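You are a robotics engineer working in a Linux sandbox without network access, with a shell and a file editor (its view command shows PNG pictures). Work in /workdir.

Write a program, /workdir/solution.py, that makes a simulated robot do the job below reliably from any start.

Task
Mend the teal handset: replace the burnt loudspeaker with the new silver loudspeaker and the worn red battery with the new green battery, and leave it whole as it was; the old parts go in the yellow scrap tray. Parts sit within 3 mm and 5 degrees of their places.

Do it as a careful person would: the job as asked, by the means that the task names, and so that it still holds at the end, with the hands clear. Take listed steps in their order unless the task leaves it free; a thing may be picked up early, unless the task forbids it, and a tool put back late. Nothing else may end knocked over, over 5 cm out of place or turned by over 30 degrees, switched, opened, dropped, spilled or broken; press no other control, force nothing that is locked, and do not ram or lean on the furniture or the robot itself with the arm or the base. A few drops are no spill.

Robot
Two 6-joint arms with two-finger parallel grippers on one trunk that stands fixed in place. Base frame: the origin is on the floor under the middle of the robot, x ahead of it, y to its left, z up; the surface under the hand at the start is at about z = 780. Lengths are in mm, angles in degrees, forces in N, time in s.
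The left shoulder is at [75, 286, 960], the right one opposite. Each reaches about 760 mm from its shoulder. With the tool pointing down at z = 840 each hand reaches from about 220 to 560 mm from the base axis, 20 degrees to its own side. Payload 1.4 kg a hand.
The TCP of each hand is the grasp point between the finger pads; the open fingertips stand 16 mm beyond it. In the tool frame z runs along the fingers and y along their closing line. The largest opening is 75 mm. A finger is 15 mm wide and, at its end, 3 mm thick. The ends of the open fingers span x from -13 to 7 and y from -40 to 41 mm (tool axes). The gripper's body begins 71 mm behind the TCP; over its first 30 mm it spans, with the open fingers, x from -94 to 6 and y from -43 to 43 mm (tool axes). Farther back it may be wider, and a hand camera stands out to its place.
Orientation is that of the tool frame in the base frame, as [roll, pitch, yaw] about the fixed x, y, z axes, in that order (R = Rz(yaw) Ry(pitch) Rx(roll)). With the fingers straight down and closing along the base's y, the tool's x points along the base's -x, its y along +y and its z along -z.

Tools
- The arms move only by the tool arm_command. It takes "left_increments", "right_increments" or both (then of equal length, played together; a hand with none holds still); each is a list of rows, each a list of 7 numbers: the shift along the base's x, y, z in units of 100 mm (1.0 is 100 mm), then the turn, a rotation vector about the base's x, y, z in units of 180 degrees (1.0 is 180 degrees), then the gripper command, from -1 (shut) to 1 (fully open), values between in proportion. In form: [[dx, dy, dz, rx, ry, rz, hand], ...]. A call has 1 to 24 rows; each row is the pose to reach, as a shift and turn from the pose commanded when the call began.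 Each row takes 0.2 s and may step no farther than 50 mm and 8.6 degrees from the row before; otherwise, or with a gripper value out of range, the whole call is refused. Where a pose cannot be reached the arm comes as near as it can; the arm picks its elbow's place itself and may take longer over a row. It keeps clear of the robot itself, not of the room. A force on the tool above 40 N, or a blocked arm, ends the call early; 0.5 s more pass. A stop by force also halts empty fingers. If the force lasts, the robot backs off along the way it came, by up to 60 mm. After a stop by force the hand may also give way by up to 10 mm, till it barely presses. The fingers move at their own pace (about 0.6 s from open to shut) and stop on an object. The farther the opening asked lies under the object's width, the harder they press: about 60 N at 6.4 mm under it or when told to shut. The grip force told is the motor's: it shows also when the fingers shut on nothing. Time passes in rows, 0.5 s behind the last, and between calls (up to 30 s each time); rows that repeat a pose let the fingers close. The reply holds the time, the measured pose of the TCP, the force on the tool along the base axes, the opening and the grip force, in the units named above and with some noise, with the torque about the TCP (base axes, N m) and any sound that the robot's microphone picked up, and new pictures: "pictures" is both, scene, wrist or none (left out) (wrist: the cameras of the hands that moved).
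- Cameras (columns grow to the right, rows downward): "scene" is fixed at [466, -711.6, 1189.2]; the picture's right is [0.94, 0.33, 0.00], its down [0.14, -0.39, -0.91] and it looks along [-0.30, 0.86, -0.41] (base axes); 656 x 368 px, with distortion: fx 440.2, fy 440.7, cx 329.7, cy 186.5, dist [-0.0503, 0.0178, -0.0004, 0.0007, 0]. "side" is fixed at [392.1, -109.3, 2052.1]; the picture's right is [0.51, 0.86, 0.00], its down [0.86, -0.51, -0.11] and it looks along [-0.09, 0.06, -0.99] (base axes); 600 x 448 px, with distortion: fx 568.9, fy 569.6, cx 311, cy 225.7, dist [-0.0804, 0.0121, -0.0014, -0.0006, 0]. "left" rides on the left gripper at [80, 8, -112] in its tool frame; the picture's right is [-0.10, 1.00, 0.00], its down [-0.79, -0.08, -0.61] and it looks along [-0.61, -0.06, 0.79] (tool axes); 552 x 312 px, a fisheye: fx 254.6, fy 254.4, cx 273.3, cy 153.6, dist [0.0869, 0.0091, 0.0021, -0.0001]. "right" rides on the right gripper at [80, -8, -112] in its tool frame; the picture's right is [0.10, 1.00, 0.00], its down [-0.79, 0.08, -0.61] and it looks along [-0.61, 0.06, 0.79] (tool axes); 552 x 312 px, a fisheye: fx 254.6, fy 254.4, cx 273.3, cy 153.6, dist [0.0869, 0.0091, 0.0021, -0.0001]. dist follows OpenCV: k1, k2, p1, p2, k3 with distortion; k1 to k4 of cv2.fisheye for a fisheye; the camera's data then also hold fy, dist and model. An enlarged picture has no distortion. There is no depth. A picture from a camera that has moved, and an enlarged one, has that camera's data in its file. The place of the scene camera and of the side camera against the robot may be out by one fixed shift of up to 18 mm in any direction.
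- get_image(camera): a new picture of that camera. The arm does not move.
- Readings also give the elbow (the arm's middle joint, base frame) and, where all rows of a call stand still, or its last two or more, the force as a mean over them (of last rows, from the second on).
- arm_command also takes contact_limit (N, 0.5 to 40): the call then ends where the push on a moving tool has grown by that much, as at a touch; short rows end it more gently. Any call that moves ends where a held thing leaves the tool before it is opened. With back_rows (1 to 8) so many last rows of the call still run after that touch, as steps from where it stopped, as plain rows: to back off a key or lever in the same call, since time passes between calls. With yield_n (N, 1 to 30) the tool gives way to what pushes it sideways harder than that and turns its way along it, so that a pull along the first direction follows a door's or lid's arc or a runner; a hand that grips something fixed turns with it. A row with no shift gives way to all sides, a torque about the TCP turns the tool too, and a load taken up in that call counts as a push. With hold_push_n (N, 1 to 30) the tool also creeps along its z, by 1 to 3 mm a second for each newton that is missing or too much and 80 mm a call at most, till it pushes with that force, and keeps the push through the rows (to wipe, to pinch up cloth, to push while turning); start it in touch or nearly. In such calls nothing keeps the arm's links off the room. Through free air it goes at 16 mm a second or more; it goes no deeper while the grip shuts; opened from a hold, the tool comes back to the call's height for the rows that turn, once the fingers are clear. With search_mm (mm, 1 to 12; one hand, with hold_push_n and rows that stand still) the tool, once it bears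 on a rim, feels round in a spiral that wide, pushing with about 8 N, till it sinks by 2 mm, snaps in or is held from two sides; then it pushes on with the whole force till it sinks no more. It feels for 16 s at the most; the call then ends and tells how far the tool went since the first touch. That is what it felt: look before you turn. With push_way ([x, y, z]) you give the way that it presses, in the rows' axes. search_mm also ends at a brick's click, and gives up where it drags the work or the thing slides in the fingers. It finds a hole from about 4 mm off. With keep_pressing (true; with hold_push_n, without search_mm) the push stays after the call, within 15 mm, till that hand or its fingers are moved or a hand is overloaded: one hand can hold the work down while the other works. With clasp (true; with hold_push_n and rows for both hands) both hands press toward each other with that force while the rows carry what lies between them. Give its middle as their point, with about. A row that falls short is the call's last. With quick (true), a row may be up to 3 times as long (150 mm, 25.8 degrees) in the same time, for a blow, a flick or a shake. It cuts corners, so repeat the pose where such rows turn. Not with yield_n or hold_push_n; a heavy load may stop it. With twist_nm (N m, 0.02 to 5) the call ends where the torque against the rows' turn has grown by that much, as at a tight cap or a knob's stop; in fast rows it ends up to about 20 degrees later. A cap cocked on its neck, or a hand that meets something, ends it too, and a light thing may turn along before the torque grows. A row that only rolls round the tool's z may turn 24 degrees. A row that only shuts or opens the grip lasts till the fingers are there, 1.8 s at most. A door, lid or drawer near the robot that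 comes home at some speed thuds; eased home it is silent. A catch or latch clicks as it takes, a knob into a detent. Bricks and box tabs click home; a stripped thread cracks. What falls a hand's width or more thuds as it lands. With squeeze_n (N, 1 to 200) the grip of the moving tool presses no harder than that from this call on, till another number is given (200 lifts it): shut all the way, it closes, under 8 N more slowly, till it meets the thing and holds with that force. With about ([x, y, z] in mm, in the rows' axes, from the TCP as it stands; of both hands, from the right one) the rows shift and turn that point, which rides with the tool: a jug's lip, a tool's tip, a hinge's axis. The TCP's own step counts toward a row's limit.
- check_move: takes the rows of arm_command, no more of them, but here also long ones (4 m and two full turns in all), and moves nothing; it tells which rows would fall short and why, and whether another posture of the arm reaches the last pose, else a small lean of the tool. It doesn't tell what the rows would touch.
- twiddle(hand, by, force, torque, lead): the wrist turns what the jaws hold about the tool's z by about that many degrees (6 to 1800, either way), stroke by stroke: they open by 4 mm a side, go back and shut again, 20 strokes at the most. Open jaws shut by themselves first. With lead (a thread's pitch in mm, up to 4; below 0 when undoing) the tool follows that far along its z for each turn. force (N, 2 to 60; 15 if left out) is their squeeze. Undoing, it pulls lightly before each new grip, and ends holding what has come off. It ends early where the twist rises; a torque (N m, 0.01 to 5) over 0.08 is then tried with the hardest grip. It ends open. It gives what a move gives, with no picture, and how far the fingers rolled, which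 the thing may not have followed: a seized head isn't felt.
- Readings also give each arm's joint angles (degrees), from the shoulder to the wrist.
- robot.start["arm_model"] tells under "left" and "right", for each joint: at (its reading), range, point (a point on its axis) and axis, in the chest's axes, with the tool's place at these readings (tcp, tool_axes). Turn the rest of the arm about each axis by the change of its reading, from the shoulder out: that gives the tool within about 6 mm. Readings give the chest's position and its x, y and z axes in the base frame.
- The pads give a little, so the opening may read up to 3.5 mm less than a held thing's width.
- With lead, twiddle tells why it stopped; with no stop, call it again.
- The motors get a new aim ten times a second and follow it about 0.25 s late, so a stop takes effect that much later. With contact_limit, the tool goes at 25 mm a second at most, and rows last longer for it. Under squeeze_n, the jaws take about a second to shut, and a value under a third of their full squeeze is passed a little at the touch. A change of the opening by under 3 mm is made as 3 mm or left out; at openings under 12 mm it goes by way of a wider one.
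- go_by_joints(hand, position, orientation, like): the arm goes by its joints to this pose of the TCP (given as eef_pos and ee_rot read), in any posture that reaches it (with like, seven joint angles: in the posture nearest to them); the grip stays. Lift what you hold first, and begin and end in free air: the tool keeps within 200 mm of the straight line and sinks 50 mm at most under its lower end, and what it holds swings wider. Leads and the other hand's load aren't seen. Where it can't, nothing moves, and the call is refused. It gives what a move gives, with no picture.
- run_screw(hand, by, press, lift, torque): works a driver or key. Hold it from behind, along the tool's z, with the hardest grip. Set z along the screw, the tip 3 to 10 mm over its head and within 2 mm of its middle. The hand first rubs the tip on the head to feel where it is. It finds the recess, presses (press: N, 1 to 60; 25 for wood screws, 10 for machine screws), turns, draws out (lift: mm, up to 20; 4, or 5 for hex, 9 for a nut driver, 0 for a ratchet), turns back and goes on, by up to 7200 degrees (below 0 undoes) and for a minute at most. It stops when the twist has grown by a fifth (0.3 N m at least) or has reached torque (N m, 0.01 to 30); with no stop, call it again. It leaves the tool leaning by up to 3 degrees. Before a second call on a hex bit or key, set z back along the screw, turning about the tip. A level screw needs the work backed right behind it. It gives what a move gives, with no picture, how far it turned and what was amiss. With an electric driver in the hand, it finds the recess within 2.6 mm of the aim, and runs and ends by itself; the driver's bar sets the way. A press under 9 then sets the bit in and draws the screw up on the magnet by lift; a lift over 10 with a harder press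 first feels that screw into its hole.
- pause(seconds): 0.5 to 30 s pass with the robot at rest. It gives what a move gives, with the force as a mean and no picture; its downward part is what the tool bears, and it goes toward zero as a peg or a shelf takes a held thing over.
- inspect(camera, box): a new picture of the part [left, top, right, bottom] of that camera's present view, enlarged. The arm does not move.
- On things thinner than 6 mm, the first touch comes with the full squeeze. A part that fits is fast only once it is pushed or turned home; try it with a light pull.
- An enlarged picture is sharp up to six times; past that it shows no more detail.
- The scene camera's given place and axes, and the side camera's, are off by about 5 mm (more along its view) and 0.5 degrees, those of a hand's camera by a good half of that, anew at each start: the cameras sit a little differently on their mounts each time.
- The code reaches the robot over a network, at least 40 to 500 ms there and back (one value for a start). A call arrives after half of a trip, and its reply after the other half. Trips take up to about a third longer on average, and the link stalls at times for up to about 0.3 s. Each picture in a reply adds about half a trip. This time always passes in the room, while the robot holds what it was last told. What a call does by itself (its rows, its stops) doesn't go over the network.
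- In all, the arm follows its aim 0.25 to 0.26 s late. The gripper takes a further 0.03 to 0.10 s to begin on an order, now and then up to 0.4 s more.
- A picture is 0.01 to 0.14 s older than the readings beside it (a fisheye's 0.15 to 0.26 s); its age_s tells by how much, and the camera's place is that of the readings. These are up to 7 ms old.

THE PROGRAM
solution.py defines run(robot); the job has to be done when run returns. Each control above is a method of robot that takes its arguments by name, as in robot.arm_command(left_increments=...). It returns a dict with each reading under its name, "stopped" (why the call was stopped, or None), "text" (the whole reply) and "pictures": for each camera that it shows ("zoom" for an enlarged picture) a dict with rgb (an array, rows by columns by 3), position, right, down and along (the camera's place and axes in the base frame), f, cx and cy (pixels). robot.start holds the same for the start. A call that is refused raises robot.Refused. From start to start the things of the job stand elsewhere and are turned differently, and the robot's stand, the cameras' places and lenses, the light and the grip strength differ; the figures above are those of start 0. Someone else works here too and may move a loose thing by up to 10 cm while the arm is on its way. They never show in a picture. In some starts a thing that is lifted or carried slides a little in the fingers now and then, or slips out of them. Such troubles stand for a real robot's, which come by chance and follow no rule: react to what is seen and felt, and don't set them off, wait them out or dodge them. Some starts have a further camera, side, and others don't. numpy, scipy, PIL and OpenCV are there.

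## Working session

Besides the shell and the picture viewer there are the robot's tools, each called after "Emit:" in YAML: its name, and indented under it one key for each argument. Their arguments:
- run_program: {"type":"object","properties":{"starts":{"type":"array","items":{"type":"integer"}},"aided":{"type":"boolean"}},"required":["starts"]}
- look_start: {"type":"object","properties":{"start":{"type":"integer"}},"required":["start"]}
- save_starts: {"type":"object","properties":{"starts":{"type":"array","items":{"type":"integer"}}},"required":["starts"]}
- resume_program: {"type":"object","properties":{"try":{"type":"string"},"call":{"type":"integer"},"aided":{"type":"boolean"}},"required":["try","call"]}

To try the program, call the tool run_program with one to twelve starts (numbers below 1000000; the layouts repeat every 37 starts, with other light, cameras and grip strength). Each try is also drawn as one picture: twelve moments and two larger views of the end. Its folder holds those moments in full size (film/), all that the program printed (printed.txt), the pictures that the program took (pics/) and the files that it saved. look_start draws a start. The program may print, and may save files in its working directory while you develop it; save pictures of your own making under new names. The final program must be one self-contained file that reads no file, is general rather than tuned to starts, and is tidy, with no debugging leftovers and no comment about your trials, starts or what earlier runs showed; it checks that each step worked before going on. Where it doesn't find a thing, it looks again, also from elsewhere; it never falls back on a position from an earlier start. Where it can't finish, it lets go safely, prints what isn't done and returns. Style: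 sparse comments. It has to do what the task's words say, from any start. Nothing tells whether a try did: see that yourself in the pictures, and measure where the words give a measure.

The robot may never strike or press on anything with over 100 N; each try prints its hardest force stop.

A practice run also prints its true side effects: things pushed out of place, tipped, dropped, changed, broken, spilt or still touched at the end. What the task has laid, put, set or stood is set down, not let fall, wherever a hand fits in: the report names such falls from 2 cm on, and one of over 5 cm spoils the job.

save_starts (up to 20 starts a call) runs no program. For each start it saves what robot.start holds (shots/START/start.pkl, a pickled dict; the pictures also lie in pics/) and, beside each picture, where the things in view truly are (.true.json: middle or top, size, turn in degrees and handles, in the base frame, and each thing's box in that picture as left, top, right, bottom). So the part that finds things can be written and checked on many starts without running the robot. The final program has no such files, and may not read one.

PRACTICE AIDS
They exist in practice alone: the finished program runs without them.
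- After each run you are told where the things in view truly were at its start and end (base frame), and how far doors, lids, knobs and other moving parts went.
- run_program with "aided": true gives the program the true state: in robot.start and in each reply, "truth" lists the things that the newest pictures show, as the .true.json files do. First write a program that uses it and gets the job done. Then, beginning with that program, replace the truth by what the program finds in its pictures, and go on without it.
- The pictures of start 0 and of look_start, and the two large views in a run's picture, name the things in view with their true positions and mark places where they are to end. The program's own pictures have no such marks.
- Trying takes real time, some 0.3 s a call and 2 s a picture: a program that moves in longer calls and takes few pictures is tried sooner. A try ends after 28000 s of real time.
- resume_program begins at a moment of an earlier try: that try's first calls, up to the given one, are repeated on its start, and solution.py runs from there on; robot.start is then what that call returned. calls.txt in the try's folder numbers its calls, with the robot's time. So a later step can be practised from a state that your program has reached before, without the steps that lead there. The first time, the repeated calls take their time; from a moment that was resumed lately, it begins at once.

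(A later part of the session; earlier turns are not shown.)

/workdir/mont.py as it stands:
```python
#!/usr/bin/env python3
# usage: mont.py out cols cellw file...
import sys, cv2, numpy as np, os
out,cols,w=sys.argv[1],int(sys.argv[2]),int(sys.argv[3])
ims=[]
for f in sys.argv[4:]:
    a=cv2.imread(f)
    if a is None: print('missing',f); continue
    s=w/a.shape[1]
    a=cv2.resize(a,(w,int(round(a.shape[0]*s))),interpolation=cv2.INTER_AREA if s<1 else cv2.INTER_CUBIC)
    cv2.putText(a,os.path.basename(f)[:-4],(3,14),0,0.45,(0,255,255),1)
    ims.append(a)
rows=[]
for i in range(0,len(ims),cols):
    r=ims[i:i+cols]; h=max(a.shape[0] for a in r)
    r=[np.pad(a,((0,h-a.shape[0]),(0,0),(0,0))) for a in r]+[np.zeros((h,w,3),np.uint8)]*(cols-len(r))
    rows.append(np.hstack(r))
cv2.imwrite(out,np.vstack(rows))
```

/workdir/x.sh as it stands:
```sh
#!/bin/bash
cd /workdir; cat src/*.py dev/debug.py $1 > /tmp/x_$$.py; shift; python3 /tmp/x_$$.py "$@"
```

Emit:
run_program:
  starts: [34,35,36,61,62,63,64,176,66,67,68,69]

```text
start 34: the program ran to its end; ended at 773 s after 622 calls; force stops 0; side effects: none; picture: runs/070_start34/film.png
truly, at the start (base frame, mm): silver loudspeaker middle [506.0, -89.0, 797.0], turned -91.0 degrees; green battery middle [504.0, -147.0, 797.0], turned -91.0 degrees; teal handset middle [460.0, 100.0, 797.0], turned -90.0 degrees; inner frame middle [460.0, 100.0, 805.0], turned -90.0 degrees; teal cover middle [460.0, 100.0, 809.0], turned -90.0 degrees; yellow scrap tray top [455.0, 290.0, 784.0], turned -90.0 degrees; steel phone holder middle [460.0, 100.0, 789.0], turned -90.0 degrees; yellow scrap tray middle [455.0, 290.0, 790.0], turned -90.0 degrees; speaker board middle [575.0, 100.0, 781.0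], turned -90.0 degrees; soldering iron middle [615.0, 226.0, 811.0], turned 0.0 degrees; iron rest middle [615.0, 235.0, 800.0], turned -90.0 degrees; spares block middle [499.0, -125.0, 787.0], turned -91.0 degrees
truly, at the end (base frame, mm): silver loudspeaker middle [459.0, 140.0, 800.0], turned -90.0 degrees; green battery middle [459.0, 89.0, 806.0], turned -90.0 degrees; teal handset middle [459.0, 98.0, 797.0], turned -90.0 degrees; inner frame middle [459.0, 98.0, 805.0], turned -90.0 degrees; teal cover middle [459.0, 98.0, 809.0], turned -90.0 degrees; burnt loudspeaker middle [455.0, 327.0, 787.0], turned -89.0 degrees; worn red battery middle [456.0, 276.0, 787.0], turned -90.0 degrees; yellow scrap tray top [455.0, 290.0, 784.0], turned -90.0 degrees; yellow scrap tray middle [455.0, 290.0, 790.0], turned -90.0 degrees; iron cord middle [602.0, 498.0, 786.0]; soldering iron middle [615.0, 226.0, 811.0], turned 0.0 degrees
truly, parts that move: station heat knob turns from -120 (shut) to 120 (open) degrees: -120 at the start, -120 to -120 on the way, -120 at the end; top drawer slides from 0 (shut) to 273 (open) mm: 0 at the start, 0 to 0 on the way, 0 at the end
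The handset is mended and the old parts are in the scrap tray.

start 35: the program ran to its end; ended at 593 s after 574 calls; force stops 0; side effects: none; picture: runs/070_start35/film.png
truly, at the start (base frame, mm): silver loudspeaker middle [465.0, -177.0, 797.0], turned -104.0 degrees; green battery middle [451.0, -233.0, 797.0], turned -104.0 degrees; teal handset middle [410.0, 0.0, 797.0], turned -90.0 degrees; inner frame middle [410.0, 0.0, 805.0], turned -90.0 degrees; teal cover middle [410.0, 0.0, 809.0], turned -90.0 degrees; yellow scrap tray top [405.0, 190.0, 784.0], turned -90.0 degrees; yellow scrap tray middle [405.0, 190.0, 790.0], turned -90.0 degrees; steel phone holder middle [410.0, 0.0, 789.0], turned -90.0 degrees; soldering iron middle [565.0, 126.0, 811.0], turned 0.0 degrees; iron rest middle [565.0, 135.0, 800.0], turned -90.0 degrees; speaker board middle [525.0, 0.0, 781.0], turned -90.0 degrees; spares block middle [450.0, -210.0, 787.0], turned -104.0 degrees; iron cord middle [552.0, 398.0, 786.0]; brass wool middle [675.0, 100.0, 794.0]; brass wool pot middle [675.0, 100.0, 795.0], turned -90.0 degrees; screw dish middle [695.0, 200.0, 787.0], turned -90.0 degrees
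truly, at the end (base frame, mm): silver loudspeaker middle [409.0, 38.0, 800.0], turned -90.0 degrees; green battery middle [409.0, -13.0, 806.0], turned -90.0 degrees; teal handset middle [409.0, -4.0, 797.0], turned -90.0 degrees; inner frame middle [409.0, -4.0, 805.0], turned -90.0 degrees; teal cover middle [409.0, -4.0, 809.0], turned -90.0 degrees; burnt loudspeaker middle [405.0, 228.0, 787.0], turned -90.0 degrees; worn red battery middle [405.0, 173.0, 787.0], turned -90.0 degrees; yellow scrap tray top [405.0, 190.0, 784.0], turned -90.0 degrees; iron cord middle [552.0, 398.0, 786.0]; yellow scrap tray middle [405.0, 190.0, 790.0], turned -90.0 degrees; spares block middle [450.0, -210.0, 787.0], turned -104.0 degrees; SIM adapter middle [632.0, 423.0, 781.0], turned 4.0 degrees
truly, parts that move: top drawer slides from 0 (shut) to 273 (open) mm: 0 at the start, 0 to 0 on the way, 0 at the end
Trouble: the cover is not where it was.
Trouble: the cover has been moved.
The handset is mended and the old parts are in the scrap tray.

start 36: the program ran to its end; ended at 617 s after 550 calls; force stops 0; side effects: none; picture: runs/070_start36/film.png
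truly, at the start (base frame, mm): silver loudspeaker middle [469.0, -237.0, 797.0], turned -78.0 degrees; green battery middle [481.0, -293.0, 797.0], turned -78.0 degrees; teal handset middle [410.0, -50.0, 797.0], turned -90.0 degrees; inner frame middle [410.0, -50.0, 805.0], turned -90.0 degrees; teal cover middle [410.0, -50.0, 809.0], turned -90.0 degrees; yellow scrap tray top [405.0, 140.0, 784.0], turned -90.0 degrees; steel phone holder middle [410.0, -50.0, 789.0], turned -90.0 degrees; yellow scrap tray middle [405.0, 140.0, 790.0], turned -90.0 degrees; speaker board middle [525.0, -50.0, 781.0], turned -90.0 degrees; soldering iron middle [565.0, 76.0, 811.0], turned 0.0 degrees; iron rest middle [565.0, 85.0, 800.0], turned -90.0 degrees; spares block middle [470.0, -273.0, 787.0], turned -78.0 degrees
truly, at the end (base frame, mm): silver loudspeaker middle [410.0, -8.0, 800.0], turned -91.0 degrees; green battery middle [410.0, -60.0, 806.0], turned -90.0 degrees; teal handset middle [410.0, -50.0, 797.0], turned -90.0 degrees; inner frame middle [410.0, -50.0, 805.0], turned -90.0 degrees; teal cover middle [410.0, -50.0, 809.0], turned -90.0 degrees; burnt loudspeaker middle [405.0, 177.0, 787.0], turned -91.0 degrees; worn red battery middle [405.0, 127.0, 787.0], turned -90.0 degrees; yellow scrap tray top [405.0, 140.0, 784.0], turned -90.0 degrees; spares block middle [470.0, -273.0, 787.0], turned -78.0 degrees; iron cord middle [552.0, 348.0, 786.0]; yellow scrap tray middle [405.0, 140.0, 790.0], turned -90.0 degrees
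The handset is mended and the old parts are in the scrap tray.

start 61: the program ran to its end; ended at 610 s after 541 calls; force stops 0; side effects: none; picture: runs/070_start61/film.png
truly, at the start (base frame, mm): silver loudspeaker middle [372.0, -113.0, 797.0], turned -98.0 degrees; green battery middle [363.0, -171.0, 797.0], turned -98.0 degrees; teal handset middle [410.0, 50.0, 797.0], turned -90.0 degrees; inner frame middle [410.0, 50.0, 805.0], turned -90.0 degrees; teal cover middle [410.0, 50.0, 809.0], turned -90.0 degrees; yellow scrap tray top [405.0, 240.0, 784.0], turned -90.0 degrees; spares block middle [360.0, -148.0, 787.0], turned -98.0 degrees; steel phone holder middle [410.0, 50.0, 789.0], turned -90.0 degrees; yellow scrap tray middle [405.0, 240.0, 790.0], turned -90.0 degrees; speaker board middle [525.0, 50.0, 781.0], turned -90.0 degrees; soldering iron middle [565.0, 176.0, 811.0], turned 0.0 degrees; iron rest middle [565.0, 185.0, 800.0], turned -90.0 degrees; brass wool middle [675.0, 150.0, 794.0]; brass wool pot middle [675.0, 150.0, 795.0], turned -90.0 degrees
truly, at the end (base frame, mm): silver loudspeaker middle [410.0, 92.0, 800.0], turned -90.0 degrees; green battery middle [410.0, 41.0, 806.0], turned -90.0 degrees; teal handset middle [410.0, 50.0, 797.0], turned -90.0 degrees; inner frame middle [410.0, 50.0, 805.0], turned -91.0 degrees; teal cover middle [410.0, 50.0, 809.0], turned -91.0 degrees; burnt loudspeaker middle [404.0, 276.0, 787.0], turned -90.0 degrees; worn red battery middle [404.0, 222.0, 787.0], turned -90.0 degrees; yellow scrap tray top [405.0, 240.0, 784.0], turned -90.0 degrees; yellow scrap tray middle [405.0, 240.0, 790.0], turned -90.0 degrees; iron cord middle [552.0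, 448.0, 786.0]; spares block middle [360.0, -148.0, 787.0], turned -98.0 degrees; SIM adapter middle [632.0, 473.0, 781.0], turned 4.0 degrees; station heat knob middle [649.0, 464.0, 807.0], turned to -120.0 degrees (shut -120.0, open 120.0)
truly, parts that move: station heat knob turns from -120 (shut) to 120 (open) degrees: -120 at the start, -120 to -120 on the way, -120 at the end
The handset is mended and the old parts are in the scrap tray.

start 62: the program ran to its end; ended at 535 s after 495 calls; force stops 0; side effects: none; picture: runs/070_start62/film.png
truly, at the start (base frame, mm): silver loudspeaker middle [272.0, -107.0, 797.0], turned -65.0 degrees; green battery middle [296.0, -160.0, 797.0], turned -65.0 degrees; teal handset middle [360.0, 50.0, 797.0], turned -90.0 degrees; inner frame middle [360.0, 50.0, 805.0], turned -90.0 degrees; teal cover middle [360.0, 50.0, 809.0], turned -90.0 degrees; yellow scrap tray top [355.0, 240.0, 784.0], turned -90.0 degrees; spares block middle [282.0, -142.0, 787.0], turned -65.0 degrees; yellow scrap tray middle [355.0, 240.0, 790.0], turned -90.0 degrees; steel phone holder middle [360.0, 50.0, 789.0], turned -90.0 degrees; soldering iron middle [515.0, 176.0, 811.0], turned 0.0 degrees; iron rest middle [515.0, 185.0, 800.0], turned -90.0 degrees; speaker board middle [475.0, 50.0, 781.0], turned -90.0 degrees; brass wool middle [625.0, 150.0, 794.0]; brass wool pot middle [625.0, 150.0, 795.0], turned -90.0 degrees; iron cord middle [502.0, 448.0, 786.0]; yellow cloth middle [661.0, -184.0, 783.0], its own corners [[580.0, -112.0, 787.0], [590.0, -259.0, 783.0], [737.0, -254.0, 784.0], [724.0, -110.0, 783.0]], 100% lying open
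truly, at the end (base frame, mm): silver loudspeaker middle [360.0, 92.0, 800.0], turned -90.0 degrees; green battery middle [360.0, 41.0, 806.0], turned -90.0 degrees; teal handset middle [360.0, 50.0, 797.0], turned -90.0 degrees; inner frame middle [360.0, 50.0, 805.0], turned -90.0 degrees; teal cover middle [360.0, 50.0, 809.0], turned -90.0 degrees; burnt loudspeaker middle [356.0, 277.0, 787.0], turned -91.0 degrees; worn red battery middle [356.0, 222.0, 787.0], turned -90.0 degrees; yellow scrap tray top [355.0, 240.0, 784.0], turned -90.0 degrees; iron cord middle [502.0, 448.0, 786.0]; yellow scrap tray middle [355.0, 240.0, 790.0], turned -90.0 degrees; station heat knob middle [599.0, 464.0, 807.0], turned to -120.0 degrees (shut -120.0, open 120.0); spares block middle [282.0, -142.0, 787.0], turned -65.0 degrees; plastic card middle [615.0, 507.0, 780.0], turned -178.0 degrees; soldering iron middle [515.0, 176.0, 811.0], turned 0.0 degrees; soldering station middle [638.0, 444.0, 805.0], turned -148.0 degrees; sticker film middle [628.0, 554.0, 781.0], turned -166.0 degrees
truly, parts that move: station heat knob turns from -120 (shut) to 120 (open) degrees: -120 at the start, -120 to -120 on the way, -120 at the end; top drawer slides from 0 (shut) to 273 (open) mm: 0 at the start, 0 to 0 on the way, 0 at the end
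The handset is mended and the old parts are in the scrap tray.

start 63: the program ran to its end; ended at 592 s after 552 calls; force stops 0; side effects: none; picture: runs/070_start63/film.png
truly, at the start (base frame, mm): silver loudspeaker middle [492.0, -214.0, 797.0], turned -111.0 degrees; green battery middle [471.0, -268.0, 797.0], turned -111.0 degrees; teal handset middle [460.0, -50.0, 797.0], turned -90.0 degrees; inner frame middle [460.0, -50.0, 805.0], turned -90.0 degrees; teal cover middle [460.0, -50.0, 809.0], turned -90.0 degrees; yellow scrap tray top [455.0, 140.0, 784.0], turned -90.0 degrees; spares block middle [473.0, -246.0, 787.0], turned -111.0 degrees; yellow scrap tray middle [455.0, 140.0, 790.0], turned -90.0 degrees; steel phone holder middle [460.0, -50.0, 789.0], turned -90.0 degrees; speaker board middle [575.0, -50.0, 781.0], turned -90.0 degrees; soldering iron middle [615.0, 76.0, 811.0], turned 0.0 degrees; iron rest middle [615.0, 85.0, 800.0], turned -90.0 degrees
truly, at the end (base frame, mm): silver loudspeaker middle [456.0, -3.0, 800.0], turned -90.0 degrees; green battery middle [456.0, -54.0, 806.0], turned -89.0 degrees; teal handset middle [456.0, -45.0, 797.0], turned -90.0 degrees; inner frame middle [456.0, -45.0, 805.0], turned -90.0 degrees; teal cover middle [456.0, -45.0, 809.0], turned -90.0 degrees; burnt loudspeaker middle [455.0, 179.0, 787.0], turned -90.0 degrees; worn red battery middle [454.0, 127.0, 787.0], turned -90.0 degrees; yellow scrap tray top [455.0, 140.0, 784.0], turned -90.0 degrees; spares block middle [473.0, -246.0, 787.0], turned -111.0 degrees; iron cord middle [602.0, 348.0, 786.0]; yellow scrap tray middle [455.0, 140.0, 790.0], turned -90.0 degrees
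The handset is mended and the old parts are in the scrap tray.

start 64: the program ran to its end; ended at 814 s after 624 calls; force stops 0; side effects: none; picture: runs/070_start64/film.png
truly, at the start (base frame, mm): silver loudspeaker middle [421.0, -270.0, 797.0], turned -88.0 degrees; green battery middle [423.0, -328.0, 797.0], turned -88.0 degrees; teal handset middle [510.0, -100.0, 797.0], turned -90.0 degrees; inner frame middle [510.0, -100.0, 805.0], turned -90.0 degrees; teal cover middle [510.0, -100.0, 809.0], turned -90.0 degrees; yellow scrap tray top [505.0, 90.0, 784.0], turned -90.0 degrees; yellow scrap tray middle [505.0, 90.0, 790.0], turned -90.0 degrees; spares block middle [416.0, -307.0, 787.0], turned -88.0 degrees; steel phone holder middle [510.0, -100.0, 789.0], turned -90.0 degrees; soldering iron middle [665.0, 26.0, 811.0], turned 0.0 degrees
truly, at the end (base frame, mm): silver loudspeaker middle [508.0, -59.0, 800.0], turned -90.0 degrees; green battery middle [508.0, -110.0, 806.0], turned -89.0 degrees; teal handset middle [508.0, -101.0, 797.0], turned -90.0 degrees; inner frame middle [508.0, -101.0, 805.0], turned -89.0 degrees; teal cover middle [508.0, -101.0, 809.0], turned -89.0 degrees; burnt loudspeaker middle [507.0, 122.0, 787.0], turned -94.0 degrees; worn red battery middle [507.0, 71.0, 787.0], turned -90.0 degrees; yellow scrap tray top [506.0, 90.0, 784.0], turned -90.0 degrees; spares block middle [416.0, -307.0, 787.0], turned -88.0 degrees
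truly, parts that move: top drawer slides from 0 (shut) to 273 (open) mm: 0 at the start, 0 to 0 on the way, 0 at the end
Trouble: the burnt loudspeaker is not where it was.
The handset is mended and the old parts are in the scrap tray.

start 176: the program ran to its end; ended at 702 s after 587 calls; force stops 0; side effects: none; picture: runs/070_start176/film.png
truly, at the start (base frame, mm): silver loudspeaker middle [558.0, -59.0, 797.0], turned -76.0 degrees; green battery middle [572.0, -115.0, 797.0], turned -76.0 degrees; teal handset middle [510.0, 100.0, 797.0], turned -90.0 degrees; inner frame middle [510.0, 100.0, 805.0], turned -90.0 degrees; teal cover middle [510.0, 100.0, 809.0], turned -90.0 degrees; yellow scrap tray top [505.0, 290.0, 784.0], turned -90.0 degrees; steel phone holder middle [510.0, 100.0, 789.0], turned -90.0 degrees; yellow scrap tray middle [505.0, 290.0, 790.0], turned -90.0 degrees; speaker board middle [625.0, 100.0, 781.0], turned -90.0 degrees; soldering iron middle [665.0, 226.0, 811.0], turned 0.0 degrees; spares block middle [561.0, -95.0, 787.0], turned -76.0 degrees
truly, at the end (base frame, mm): silver loudspeaker middle [510.0, 142.0, 800.0], turned -91.0 degrees; green battery middle [509.0, 91.0, 806.0], turned -90.0 degrees; teal handset middle [510.0, 100.0, 797.0], turned -90.0 degrees; inner frame middle [510.0, 100.0, 805.0], turned -90.0 degrees; teal cover middle [510.0, 100.0, 809.0], turned -90.0 degrees; burnt loudspeaker middle [504.0, 327.0, 787.0], turned -83.0 degrees; worn red battery middle [505.0, 274.0, 787.0], turned -90.0 degrees; yellow scrap tray top [505.0, 290.0, 784.0], turned -90.0 degrees; yellow scrap tray middle [505.0, 290.0, 790.0], turned -90.0 degrees; iron cord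 middle [652.0, 498.0, 786.0]
truly, parts that move: top drawer slides from 0 (shut) to 273 (open) mm: 0 at the start, 0 to 0 on the way, 0 at the end
The handset is mended and the old parts are in the scrap tray.

start 66: the program ran to its end; ended at 872 s after 662 calls; force stops 0; side effects: none; picture: runs/070_start66/film.png
truly, at the start (base frame, mm): silver loudspeaker middle [580.0, -281.0, 797.0], turned -109.0 degrees; green battery middle [561.0, -336.0, 797.0], turned -109.0 degrees; teal handset middle [510.0, -100.0, 797.0], turned -90.0 degrees; inner frame middle [510.0, -100.0, 805.0], turned -90.0 degrees; teal cover middle [510.0, -100.0, 809.0], turned -90.0 degrees; yellow scrap tray top [505.0, 90.0, 784.0], turned -90.0 degrees; yellow scrap tray middle [505.0, 90.0, 790.0], turned -90.0 degrees; steel phone holder middle [510.0, -100.0, 789.0], turned -90.0 degrees; soldering iron middle [665.0, 26.0, 811.0], turned 0.0 degrees; speaker board middle [625.0, -100.0, 781.0], turned -90.0 degrees; spares block middle [563.0, -313.0, 787.0], turned -109.0 degrees; iron rest middle [665.0, 35.0, 800.0], turned -90.0 degrees
truly, at the end (base frame, mm): silver loudspeaker middle [508.0, -59.0, 800.0], turned -98.0 degrees; green battery middle [508.0, -110.0, 806.0], turned -90.0 degrees; teal handset middle [508.0, -101.0, 797.0], turned -90.0 degrees; inner frame middle [508.0, -101.0, 805.0], turned -90.0 degrees; teal cover middle [508.0, -101.0, 809.0], turned -90.0 degrees; burnt loudspeaker middle [511.0, 131.0, 787.0], turned -92.0 degrees; worn red battery middle [510.0, 82.0, 787.0], turned -90.0 degrees; yellow scrap tray top [505.0, 90.0, 784.0], turned -90.0 degrees; spares block middle [563.0, -313.0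, 787.0], turned -109.0 degrees
truly, parts that move: station heat knob turns from -120 (shut) to 120 (open) degrees: -120 at the start, -120 to -120 on the way, -120 at the end; top drawer slides from 0 (shut) to 273 (open) mm: 0 at the start, 0 to 0 on the way, 0 at the end
Trouble: the burnt loudspeaker is not where it was.
Trouble: the inner frame is not where it was.
Trouble: the inner frame has been moved.
The handset is mended and the old parts are in the scrap tray.

start 67: the program ran to its end; ended at 600 s after 621 calls; force stops 0; side effects: none; picture: runs/070_start67/film.png
truly, at the start (base frame, mm): silver loudspeaker middle [379.0, -69.0, 797.0], turned -115.0 degrees; green battery middle [354.0, -121.0, 797.0], turned -115.0 degrees; teal handset middle [410.0, 100.0, 797.0], turned -90.0 degrees; inner frame middle [410.0, 100.0, 805.0], turned -90.0 degrees; teal cover middle [410.0, 100.0, 809.0], turned -90.0 degrees; yellow scrap tray top [405.0, 290.0, 784.0], turned -90.0 degrees; yellow scrap tray middle [405.0, 290.0, 790.0], turned -90.0 degrees; steel phone holder middle [410.0, 100.0, 789.0], turned -90.0 degrees; soldering iron middle [565.0, 226.0, 811.0], turned 0.0 degrees; iron rest middle [565.0, 235.0, 800.0], turned -90.0 degrees; speaker board middle [525.0, 100.0, 781.0], turned -90.0 degrees; spares block middle [358.0, -99.0, 787.0], turned -115.0 degrees; brass wool middle [675.0, 200.0, 794.0]; brass wool pot middle [675.0, 200.0, 795.0], turned -90.0 degrees; iron cord middle [552.0, 498.0, 786.0]; screw dish middle [695.0, 300.0, 787.0], turned -90.0 degrees
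truly, at the end (base frame, mm): silver loudspeaker middle [409.0, 142.0, 800.0], turned -101.0 degrees; green battery middle [410.0, 90.0, 806.0], turned -90.0 degrees; teal handset middle [410.0, 99.0, 797.0], turned -90.0 degrees; inner frame middle [410.0, 99.0, 805.0], turned -90.0 degrees; teal cover middle [410.0, 99.0, 809.0], turned -90.0 degrees; burnt loudspeaker middle [406.0, 328.0, 787.0], turned -89.0 degrees; worn red battery middle [406.0, 278.0, 787.0], turned -90.0 degrees; yellow scrap tray top [405.0, 290.0, 784.0], turned -90.0 degrees; yellow scrap tray middle [405.0, 290.0, 790.0], turned -90.0 degrees; iron cord middle [552.0, 498.0, 786.0]; soldering iron middle [565.0, 226.0, 811.0], turned 0.0 degrees; SIM adapter middle [632.0, 523.0, 781.0], turned 4.0 degrees; iron rest middle [565.0, 235.0, 800.0], turned -90.0 degrees; spares block middle [358.0, -99.0, 787.0], turned -115.0 degrees; steel phone holder middle [410.0, 99.0, 789.0], turned -90.0 degrees
Trouble: the grip on the silver loudspeaker was not right.
The handset is mended and the old parts are in the scrap tray.

start 68: the program ran to its end; ended at 722 s after 635 calls; force stops 0; side effects: none; picture: runs/070_start68/film.png
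truly, at the start (base frame, mm): silver loudspeaker middle [368.0, -225.0, 797.0], turned -70.0 degrees; green battery middle [388.0, -279.0, 797.0], turned -70.0 degrees; teal handset middle [460.0, -50.0, 797.0], turned -90.0 degrees; inner frame middle [460.0, -50.0, 805.0], turned -90.0 degrees; teal cover middle [460.0, -50.0, 809.0], turned -90.0 degrees; yellow scrap tray top [455.0, 140.0, 784.0], turned -90.0 degrees; spares block middle [375.0, -260.0, 787.0], turned -70.0 degrees; yellow scrap tray middle [455.0, 140.0, 790.0], turned -90.0 degrees; steel phone holder middle [460.0, -50.0, 789.0], turned -90.0 degrees; speaker board middle [575.0, -50.0, 781.0], turned -90.0 degrees; soldering iron middle [615.0, 76.0, 811.0], turned 0.0 degrees; iron rest middle [615.0, 85.0, 800.0], turned -90.0 degrees
truly, at the end (base frame, mm): silver loudspeaker middle [460.0, -7.0, 800.0], turned -90.0 degrees; green battery middle [460.0, -58.0, 806.0], turned -90.0 degrees; teal handset middle [460.0, -49.0, 797.0], turned -90.0 degrees; inner frame middle [460.0, -49.0, 805.0], turned -90.0 degrees; teal cover middle [460.0, -49.0, 809.0], turned -90.0 degrees; burnt loudspeaker middle [456.0, 179.0, 787.0], turned -90.0 degrees; worn red battery middle [454.0, 123.0, 787.0], turned -90.0 degrees; yellow scrap tray top [455.0, 140.0, 784.0], turned -90.0 degrees; spares block middle [375.0, -261.0, 787.0], turned -70.0 degrees; iron cord middle [602.0, 348.0, 786.0]; yellow scrap tray middle [455.0, 140.0, 790.0], turned -90.0 degrees
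truly, parts that move: top drawer slides from 0 (shut) to 273 (open) mm: 0 at the start, 0 to 0 on the way, 0 at the end
Trouble: the burnt loudspeaker is not where it was.
The handset is mended and the old parts are in the scrap tray.

start 69: the program ran to its end; ended at 603 s after 581 calls; force stops 0; side effects: none; picture: runs/070_start69/film.png
truly, at the start (base frame, mm): silver loudspeaker middle [474.0, -175.0, 797.0], turned -125.0 degrees; green battery middle [440.0, -222.0, 797.0], turned -125.0 degrees; teal handset middle [460.0, 0.0, 797.0], turned -90.0 degrees; inner frame middle [460.0, 0.0, 805.0], turned -90.0 degrees; teal cover middle [460.0, 0.0, 809.0], turned -90.0 degrees; yellow scrap tray top [455.0, 190.0, 784.0], turned -90.0 degrees; spares block middle [448.0, -201.0, 787.0], turned -125.0 degrees; steel phone holder middle [460.0, 0.0, 789.0], turned -90.0 degrees; yellow scrap tray middle [455.0, 190.0, 790.0], turned -90.0 degrees; speaker board middle [575.0, 0.0, 781.0], turned -90.0 degrees; soldering iron middle [615.0, 126.0, 811.0], turned 0.0 degrees; iron rest middle [615.0, 135.0, 800.0], turned -90.0 degrees
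truly, at the end (base frame, mm): silver loudspeaker middle [460.0, 42.0, 800.0], turned -88.0 degrees; green battery middle [460.0, -9.0, 806.0], turned -90.0 degrees; teal handset middle [460.0, 0.0, 797.0], turned -90.0 degrees; inner frame middle [460.0, 0.0, 805.0], turned -90.0 degrees; teal cover middle [460.0, 0.0, 809.0], turned -90.0 degrees; burnt loudspeaker middle [456.0, 226.0, 787.0], turned -90.0 degrees; worn red battery middle [454.0, 177.0, 787.0], turned -90.0 degrees; yellow scrap tray top [455.0, 190.0, 784.0], turned -90.0 degrees; spares block middle [448.0, -201.0, 787.0], turned -125.0 degrees; iron cord middle [602.0, 398.0, 786.0]; yellow scrap tray middle [455.0, 190.0, 790.0], turned -90.0 degrees
truly, parts that move: top drawer slides from 0 (shut) to 273 (open) mm: 0 at the start, 0 to 0 on the way, 0 at the end
The handset is mended and the old parts are in the scrap tray.
```

```bash
cd /workdir && sed -n 70,300p src/a_core.py
```

```text
    'teal': (-1.0, 0.1, 0.9), 'green': (-0.6, 1.2, -0.6), 'red': (1.0, -0.5, -0.5),
    'gold': (0.5, 0.5, -1.0), 'light': (0.33, 0.33, 0.33), 'cyan': (-0.4, 0.7, 0.5), 'brown': (2.0, -0.7, -1.3),
}
RATIOS = {'steel': (2, 0), 'rust': (0, 1)}


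class View:
    """A picture and its camera."""

    def __init__(self, picture):
        self.rgb, self.f, self.centre = picture['rgb'], picture['f'], np.array([picture['cx'], picture['cy']])
        self.lens, self.dist = picture.get('model'), picture.get('dist')
        u, _, v = np.linalg.svd(np.array([picture['right'], picture['down'], picture['along']], float).T)
        self.camera = pose(u @ v, picture['position'])
        self.size = np.array(self.rgb.shape[1::-1])
        self.hidden = []
        self.channels = {}

    def pixels(self, X):
        """Pixels of points given in the camera's frame."""
        if self.dist is None:
            return X[:, :2] / X[:, 2:] * self.f + self.centre
        k, r = self.dist, np.maximum(norm(X[:, :2], axis=1), 1e-9)
        angle = np.arctan2(r, X[:, 2])
        if self.lens == 'fisheye':
            radius = angle * (1 + k[0] * angle ** 2 + k[1] * angle ** 4)
        else:
            t = np.tan(np.minimum(angle, 1.1))
            radius = t * (1 + k[0] * t ** 2 + k[1] * t ** 4)
        return X[:, :2] * (radius / r)[:, None] * self.f + self.centre

    def channel(self, name):
        if name not in self.channels:
            rgb = cv2.GaussianBlur(self.rgb.astype(np.float32), (0, 0), 0.7)
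            if name in RATIOS:
                a, b = (rgb[..., k] for k in RATIOS[name])
                self.channels[name] = 5 * (a - b) / (a + b + 20)
            elif name == 'yellow':
                self.channels[name] = np.maximum(self.channel('gold'), 0.25)
            else:
                self.channels[name] = rgb @ np.float32(COLOURS[name]) / 100
        return self.channels[name]

    def sample(self, name, u):
        u = u.astype(np.float32)
        return cv2.remap(self.channel(name), u[..., 0], u[..., 1], cv2.INTER_LINEAR, borderMode=cv2.BORDER_REPLICATE)

    def shows(self, X, solids=()):
        """Which points lie in the picture and outside the outlines of the convex solids."""
        mask = np.zeros(self.rgb.shape[:2], np.uint8)
        for solid in list(solids) + self.hidden:
            solid = solid[solid[:, 2] > 5]
            if len(solid) > 2:
                hull = cv2.convexHull(self.pixels(solid).clip(-2e4, 2e4).astype(np.int32))
                cv2.fillConvexPoly(mask, hull, 1)
                cv2.polylines(mask, [hull], True, 1, 6)
        u = self.pixels(X)
        seen = (u > 3).all(1) & (u < self.size - 4).all(1) & (X[:, 2] > 10)
        seen[seen] = mask[u[seen, 1].astype(int), u[seen, 0].astype(int)] == 0
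        return seen


# ---------------------------------------------------------------- fitting edges

# The colour channel falls (sign 1) or rises (sign -1) along `out`. `wall` keeps only the points whose
# wall faces the camera (1) or faces away (-1); `under` are solids of the same model that hide them.
Edge = namedtuple('Edge', 'points along out channel sign wall weight under')
Fit = namedtuple('Fit', 'pose share count')


def outline(width, length, radius, middle=(0, 0), step=2.0):
    """Points and outward normals round a rectangle with rounded corners."""
    points, normals = [], []
    for k, corner in enumerate(((1, 1), (-1, 1), (-1, -1), (1, -1))):
        n = np.array([np.cos(k * np.pi / 2), np.sin(k * np.pi / 2)])
        reach, half = (width / 2, length / 2 - radius) if k % 2 == 0 else (length / 2, width / 2 - radius)
        count = int(2 * half / step + 0.5)
        for s in (np.arange(count) + 0.5) / max(count, 1):
            points.append(n * reach + np.array([-n[1], n[0]]) * (2 * s - 1) * half)
            normals.append(n)
        count = int(radius * np.pi / 2 / step + 0.5)
        for s in (np.arange(count) + 0.5) / max(count, 1):
            n = np.array([np.cos((k + s) * np.pi / 2), np.sin((k + s) * np.pi / 2)])
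            points.append(np.multiply(corner, (width / 2 - radius, length / 2 - radius)) + radius * n)
            normals.append(n)
    return np.array(points) + middle, np.array(normals)


def circle(diameter, middle=(0, 0), step=1.5):
    return outline(diameter, diameter, diameter / 2, middle, step)


def joined(outlines):
    return tuple(np.concatenate(column) for column in zip(*outlines))


def edge(shape, z, channel, sign=1, wall=0, weight=1.0, where=None, under=()):
    points, normals = shape
    keep = slice(None) if where is None else where(*points.T)
    points, normals = np.insert(points[keep], 2, z, axis=1), np.insert(normals[keep], 2, 0, axis=1)
    return Edge(points, np.cross([0, 0, 1], normals), normals, channel, sign, wall, weight, under)


def prism(width, length, radius, bottom, top, middle=(0, 0)):
    points = outline(width, length, radius, middle, 3)[0]
    return np.concatenate([np.insert(points, 2, z, axis=1) for z in (bottom, top)])


def visible(view, T, e):
    """The visible points of an edge, with their pixels and their normals in the picture."""
    keep = e.wall * ((inv(T)[:3, 3] - e.points) * e.out).sum(1) >= 0
    keep &= view.shows(apply(T, e.points), [apply(T, solid) for solid in e.under])
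    points = e.points[keep]
    u = view.pixels(apply(T, points))
    n = (view.pixels(apply(T, points + 0.1 * e.along[keep])) - u)[:, ::-1] * [1, -1]
    n *= np.sign(((view.pixels(apply(T, points + 0.1 * e.out[keep])) - u) * n).sum(1))[:, None]
    return points, u, n / np.maximum(norm(n, axis=1), 1e-9)[:, None]


def strongest(view, e, u, n, radius):
    """The strongest step of the edge's colour along each normal, and whether it is clear."""
    s = np.arange(-radius - 2, radius + 2.01, 0.5)
    grid, side = u[:, None] + n[:, None] * s[None, :, None], (n[:, ::-1] * [1, -1])[:, None]
    profile = sum(view.sample(e.channel, grid + k * side) for k in (-1.5, 0, 1.5)) / 3
    step = -2 * e.sign * gaussian_filter1d(profile, 1.5, axis=1, order=1)
    k, i = step[:, 4:-4].argmax(1) + 4, np.arange(len(u))
    a, b, c = step[i, k - 1], step[i, k], step[i, k + 1]
    offset = s[k] + 0.25 * (a - c) / np.minimum(a - 2 * b + c, -1e-6)
    return u + n * offset.clip(-radius, radius)[:, None], (b > 0.035) & (abs(offset) < radius)


def fit(view, model, guess, radii=(12, 6, 3, 2), stiff=0.5):
    """Pose of a model near the guess. `stiff` holds its turn to the guess, in pixels a degree."""
    T = first = inv(view.camera) @ guess
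    prior = np.repeat([(57.3 * stiff) ** 2, 0.0025], 3)
    for radius in radii:
        rows = []
        for e in model:
            points, u, n = visible(view, T, e)
            if len(points):
                found, clear = strongest(view, e, u, n, radius)
                rows.append((points, found, n, clear * e.weight))
        if not rows:
            return Fit(guess, 0.0, 0)
        points, found, n, weight = (np.concatenate(column) for column in zip(*rows))
        for k in range(8):
            X = apply(T, points)
            middle, miss = X.mean(0), ((view.pixels(X) - found) * n).sum(1)
            J = np.c_[n / X[:, 2:], -(n * X[:, :2]).sum(1) / X[:, 2] ** 2] * view.f
            J = np.c_[np.cross(X - middle, J), J]
            w = weight / (1 + (miss / max(0.8, radius / (1.5 + 0.5 * k))) ** 2) ** 2
            away = np.r_[np.radians(rotvec(T @ inv(first))), middle - apply(first, points).mean(0)]
            d = -np.linalg.solve(J.T @ (J * w[:, None]) + np.diag(prior), J.T @ (w * miss) + prior * away)
            T = shift(*(middle + d[3:])) @ turn(*np.degrees(d[:3])) @ shift(*-middle) @ T
    good = (weight > 0) & (abs(miss) < max(1.3, 0.25 * view.f / middle[2]))
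    return Fit(view.camera @ T, good.mean(), int(good.sum()))


def slide(view, model, guess, reach, step):
    """The guess, slid across the picture to where it fits the model best, and the score there."""
    steps = np.arange(-reach, reach + 0.1, step)
    moves = np.stack(np.meshgrid(steps, steps, 0), -1).reshape(-1, 3)
    T, score = inv(view.camera) @ guess, np.zeros(len(moves))
    for e in model:
        points, _, n = (column[::2] for column in visible(view, T, e))
        if len(points):
            X = apply(T, points)[None] + moves[:, None]
            u = view.pixels(X.reshape(-1, 3)).reshape(len(moves), -1, 2)
            n = n * max(2, 0.7 * step * view.f / X[..., 2].mean())
            contrast = e.sign * (view.sample(e.channel, u - n) - view.sample(e.channel, u + n))
            score += e.weight * contrast.clip(-0.1, 0.3).sum(1)
    return score.max(), view.camera @ shift(*moves[score.argmax()]) @ T


def match(view, model, guess, yaws):
    """The best fit of a model within two centimetres or so of the guess."""
    middle = apply(guess, np.concatenate([e.points for e in model]).mean(0))
    ray = view.camera[:3, 3] - middle
    scale = view.f / norm(ray)
    radii = (int(np.clip(2.2 * scale, 6, 26)), int(np.clip(scale, 4, 10)), 3, 2)
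    fits = [fit(view, model, slide(view, model, guess, 4.8, 0.8)[1], radii)]
    if fits[0].share < 0.93:
        guesses = [shift(*(middle + rise * ray / norm(ray))) @ turn(z=yaw) @ shift(*-middle) @ guess
                   for yaw in yaws for rise in (-24, -12, 0, 12, 24)]
        starts = [slide(view, model, T, 21, 1.75) for T in guesses]
        fits += [fit(view, model, start, radii) for _, start in sorted(starts, key=lambda start: -start[0])[:4]]
        fits.append(fit(view, model, max(fits, key=merit).pose, radii))
    return max(fits, key=merit)


def merit(found):
    return found.share * found.count


# ---------------------------------------------------------------- finding by colour

# A patch of colour that gives a thing away: its size, and its middle in the thing's frame.
Mark = namedtuple('Mark', 'colour width length middle')


def from_above(view, centre, reach, step):
    """The picture laid on the level plane through the centre: rows along y, columns along x."""
    steps = np.arange(-reach, reach + 0.1, step)
    grid = np.stack(np.broadcast_arrays(steps[None], steps[:, None], 0.0), -1) + centre
    X = apply(inv(view.camera), grid.reshape(-1, 3))
    u = view.pixels(X).reshape(len(steps), -1, 2).astype(np.float32)
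    return cv2.remap(view.rgb, u, None, cv2.INTER_LINEAR).astype(np.float32), view.shows(X).reshape(u.shape[:2])


def patches(view, mark, centre, reach=220):
    """The misfit and pose of patches like the mark, the likeliest first."""
    step = min(2, mark.width / 12)
    rgb, seen = from_above(view, centre, reach, step)
    tint = rgb @ np.float32(COLOURS[mark.colour]) / (rgb.mean(2) + 20 if mark.colour != 'light' else 255)
    tint, found = cv2.GaussianBlur(tint, (0, 0), 0.8) * seen, []
    for level in np.arange(0.15, 1.3, 0.1):
        for contour in cv2.findContours(np.uint8(tint > level), cv2.RETR_LIST, cv2.CHAIN_APPROX_SIMPLE)[0]:
            at, size, angle = cv2.minAreaRect(contour)
            size = (np.array(size) + 1) * step
            if size[0] > size[1]:
                size, angle = size[::-1], angle + 90
            misfit = abs(np.log(size / (mark.width, mark.length))).sum()
            misfit += max(0, 0.7 - cv2.contourArea(contour) * step ** 2 / (size - step + 1e-6).prod())
            at = np.array(at) * step - reach
            if misfit < 0.8:
                found.append((misfit + norm(at) / reach / 4 - 0.8 * level, at, (angle + 90) % 180 - 90))
    kept = []
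    for misfit, at, angle in sorted(found, key=lambda f: f[0]):
        if all(norm(at - other) > mark.width / 2 for _, other, _ in kept):
            kept.append((misfit, at, angle))
    return [(misfit, shift(*centre) @ shift(*at) @ turn(z=angle)) for misfit, at, angle in kept]
```

```bash
cd /workdir && cat dev/raw.py; grep -n "silver" runs/069_start28/log.txt | cut -c1-150 | head -60
```

```text
# raw pictures: x.sh dev/raw.py cols cellw run:n ...
out=[]; C={}
for a in sys.argv[3:]:
    run,n=a.split(':'); run=run.replace('_','_start')
    if run not in C: C[run]=loadshots('runs/'+run)
    v=C[run][int(n)]; f='/tmp/%s_%s.jpg'%(run,n); out.append(f); cv2.imwrite(f,v.rgb[...,::-1])
import subprocess; subprocess.run(['python3','mont.py','/tmp/m.jpg']+sys.argv[1:3]+out)
278:  * install c223 silver loudspeaker
279:  * take c223 silver loudspeaker right lean 24 yaw 30
280:  * find c223 silver loudspeaker 
285:      see v41 c228 r silver_loudspeaker 1.00 56 at [557.51 -68.3   15.36] [-1.83 -0.13 12.99] moved [-0.66  0.04  5.98]
288:      see v42 c231 r silver_loudspeaker 1.00 56 at [559.06 -65.81  16.33] [-2.07 -0.67 13.  ] moved [2.07 2.05 1.05]
291:      see v43 c234 r silver_loudspeaker 1.00 56 at [558.67 -65.34  17.55] [-1.97 -0.91 13.  ] moved [-0.26  0.5   1.24]
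294:      see v44 c237 r silver_loudspeaker 1.00 56 at [558.44 -64.55  16.32] [-1.82 -0.88 13.  ] moved [-0.07  0.86 -1.2 ]
297:      see v45 c240 r silver_loudspeaker 1.00 56 at [558.67 -64.34  16.86] [-1.73 -0.96 13.01] moved [0.28 0.13 0.54]
300:      see v46 c243 r silver_loudspeaker 1.00 56 at [558.62 -64.41  16.91] [-1.7  -1.   13.01] moved [-0.06 -0.05  0.05]
304:      see v47 c247 r silver_loudspeaker 1.00 56 at [558.4  -64.68  16.38] [-1.69 -0.9  13.01] moved [-0.29 -0.2  -0.53]
307:      see v48 c250 r silver_loudspeaker 1.00 56 at [558.5  -64.56  16.8 ] [-1.7  -1.1  13.01] moved [0.13 0.08 0.42]
310:      see v49 c253 r silver_loudspeaker 1.00 56 at [558.57 -64.52  16.78] [-1.7  -1.04 13.01] moved [ 0.08  0.02 -0.02]
315:      see v50 c258 r silver_loudspeaker 0.96 54 at [558.58 -64.93  47.63] [-1.5  -1.11 13.01] moved [ 0.09 -0.42 -0.97]
326:  * take c267 silver loudspeaker left lean 0 yaw 0
327:  * find c267 silver loudspeaker 
332:      see v51 c272 l silver_loudspeaker 1.00 56 at [398.15  41.48   3.55] [ 0.74 -0.2  -2.07] moved [-0.93 -2.21 -0.06]
337:      see v52 c276 l silver_loudspeaker 1.00 56 at [397.64  39.48   4.52] [ 0.2   0.79 -2.06] moved [-0.43 -2.    0.99]
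340:      see v53 c279 l silver_loudspeaker 1.00 56 at [397.65  38.74   4.46] [-0.03  1.1  -2.06] moved [ 0.03 -0.74 -0.06]
343:      see v54 c282 l silver_loudspeaker 0.98 55 at [398.44  39.44   4.22] [-0.17  0.29 -2.06] moved [ 0.77  0.73 -0.22]
349:      see v55 c288 l silver_loudspeaker 1.00 56 at [398.46  39.86   3.18] [ 0.06  0.39 -2.06] moved [ 0.02  0.43 -1.04]
351:    SOUNDED silver loudspeaker left 3.49
354:      see v56 c292 l silver_loudspeaker 1.00 56 at [398.83  39.49   4.34] [-0.22  0.12 -2.06] moved [ 0.37 -0.35  1.16]
358:      see v57 c296 l silver_loudspeaker 1.00 56 at [398.66  39.09   4.54] [-0.21  0.12 -2.06] moved [-0.15 -0.42  0.2 ]
362:      see v58 c300 l silver_loudspeaker 1.00 56 at [399.39  39.64  47.58] [ 0.14  0.45 -2.06] moved [0.18 1.26 0.14]
367:      see v59 c304 l silver_loudspeaker 1.00 56 at [505.62 133.41  50.5 ] [ 0.12  0.95 -1.76] moved [0.2  0.05 0.23]
369:  * insert c305 left silver loudspeaker
370:  * gauge c305 left silver loudspeaker
373:      see v61 c308 l silver_loudspeaker 1.00 56 at [500.19 134.82  32.21] [ 0.52  0.39 -1.96] moved [-0.12 -0.41 -0.39]
375:    misfit silver loudspeaker [-5.11  1.72  9.51 -0.06 -0.08  0.16] F [ 2.7 -0.6  0.3] held [ 0.31 41.07 22.77]
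378:      see v63 c312 l silver_loudspeaker 1.00 56 at [501.25 133.74  30.89] [ 0.5   0.48 -2.06] moved [-0.24  0.14  0.37]
380:    misfit silver loudspeaker [-3.72  0.87  8.52 -0.07 -0.09  0.06] F [-2.9  0.3  0. ] held [ 0.55 40.93 22.4 ]
383:      see v65 c316 l silver_loudspeaker 1.00 56 at [501.73 134.57  22.46] [-0.08  0.52 -1.95] moved [ 0.26  0.37 -0.23]
385:    misfit silver loudspeaker [-3.77  0.46  1.1  -0.6  -0.08  0.01] F [ 3.6 -2.4  6.7] held [ 0.29 40.56 22.6 ]
388:      see v67 c320 l silver_loudspeaker 1.00 56 at [501.99 134.09  28.31] [-0.23  0.54 -2.05] moved [-0.05 -0.29 -0.16]
390:    misfit silver loudspeaker [-3.4   1.09  7.08 -0.74 -0.03 -0.06] F [-1.7  0.6 -1.4] held [ 0.24 40.15 21.61]
393:      see v69 c324 l silver_loudspeaker 1.00 56 at [506.56 132.21  32.61] [ 0.12  0.47 -2.05] moved [ 0.19 -0.89 -1.35]
395:    misfit silver loudspeaker [ 1.09 -0.32 11.5  -0.5  -0.04  0.05] F [-2.9  1.4  0.3] held [-0.04 40.34 21.81]
398:      see v71 c328 l silver_loudspeaker 1.00 56 at [504.86 132.86  25.58] [ 0.66  0.5  -2.15] moved [-0.52 -0.75 -0.98]
400:    misfit silver loudspeaker [-0.45  0.58  4.18  0.06  0.09 -0.02] F [ 0.1  0.3 -1.3] held [ 0.38 40.4  21.65]
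403:      see v73 c332 l silver_loudspeaker 1.00 56 at [505.29 132.58  20.86] [ 0.51  0.48 -2.15] moved [ 0.09 -0.57 -0.66]
405:    misfit silver loudspeaker [-0.08  0.22 -0.1  -0.09 -0.02 -0.02] F [ 1.2 -0.6  2.8] held [ 0.2  40.27 21.17]
411:  * seat c338 silver loudspeaker
412:  * find c338 silver loudspeaker
415:      see v75 c341 l silver_loudspeaker 1.00 56 at [505.25 134.69  20.37] [ 0.43  0.12 -2.13] moved [-0.28  1.63 -1.75]
416:      see v76 c342 l silver_loudspeaker 1.00 56 at [505.21 134.65  20.23] [ 0.43 -0.05 -2.13] moved [-0.03 -0.04 -0.13]
418:    misfit silver loudspeaker [-0.01  0.46 -0.01 -0.06 -0.4  -0.28] F [ 0.6  0.  -1. ]  
```

```bash
cd /workdir && ./x.sh dev/raw.py 4 380 069_28:41 069_28:46 069_28:51 069_28:54 069_28:58 069_28:73 069_28:75 069_28:77
```

```text
(no output)
```

View /tmp/m.jpg

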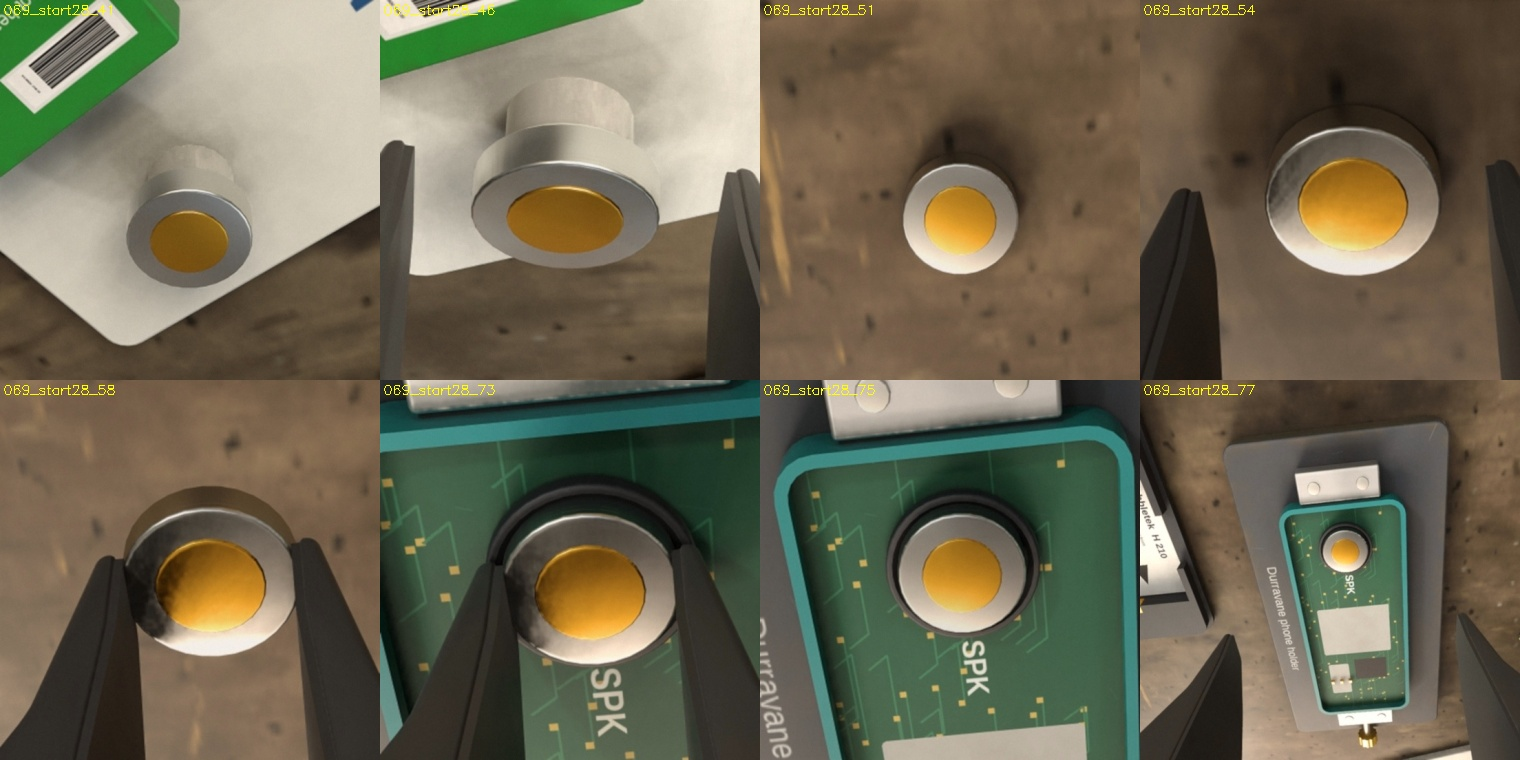

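```bash
cd /workdir && for s in 66 67; do ls runs/070_start$s/pics/*.png | wc -l; done; python3 mont.py /tmp/m.jpg 10 160 $(ls runs/070_start67/pics/*_zoom.png | sed -n 38,97p); python3 mont.py /tmp/m2.jpg 10 160 $(ls runs/070_start66/pics/*_zoom.png | sed -n 36,105p)
```

```text
178
164
```

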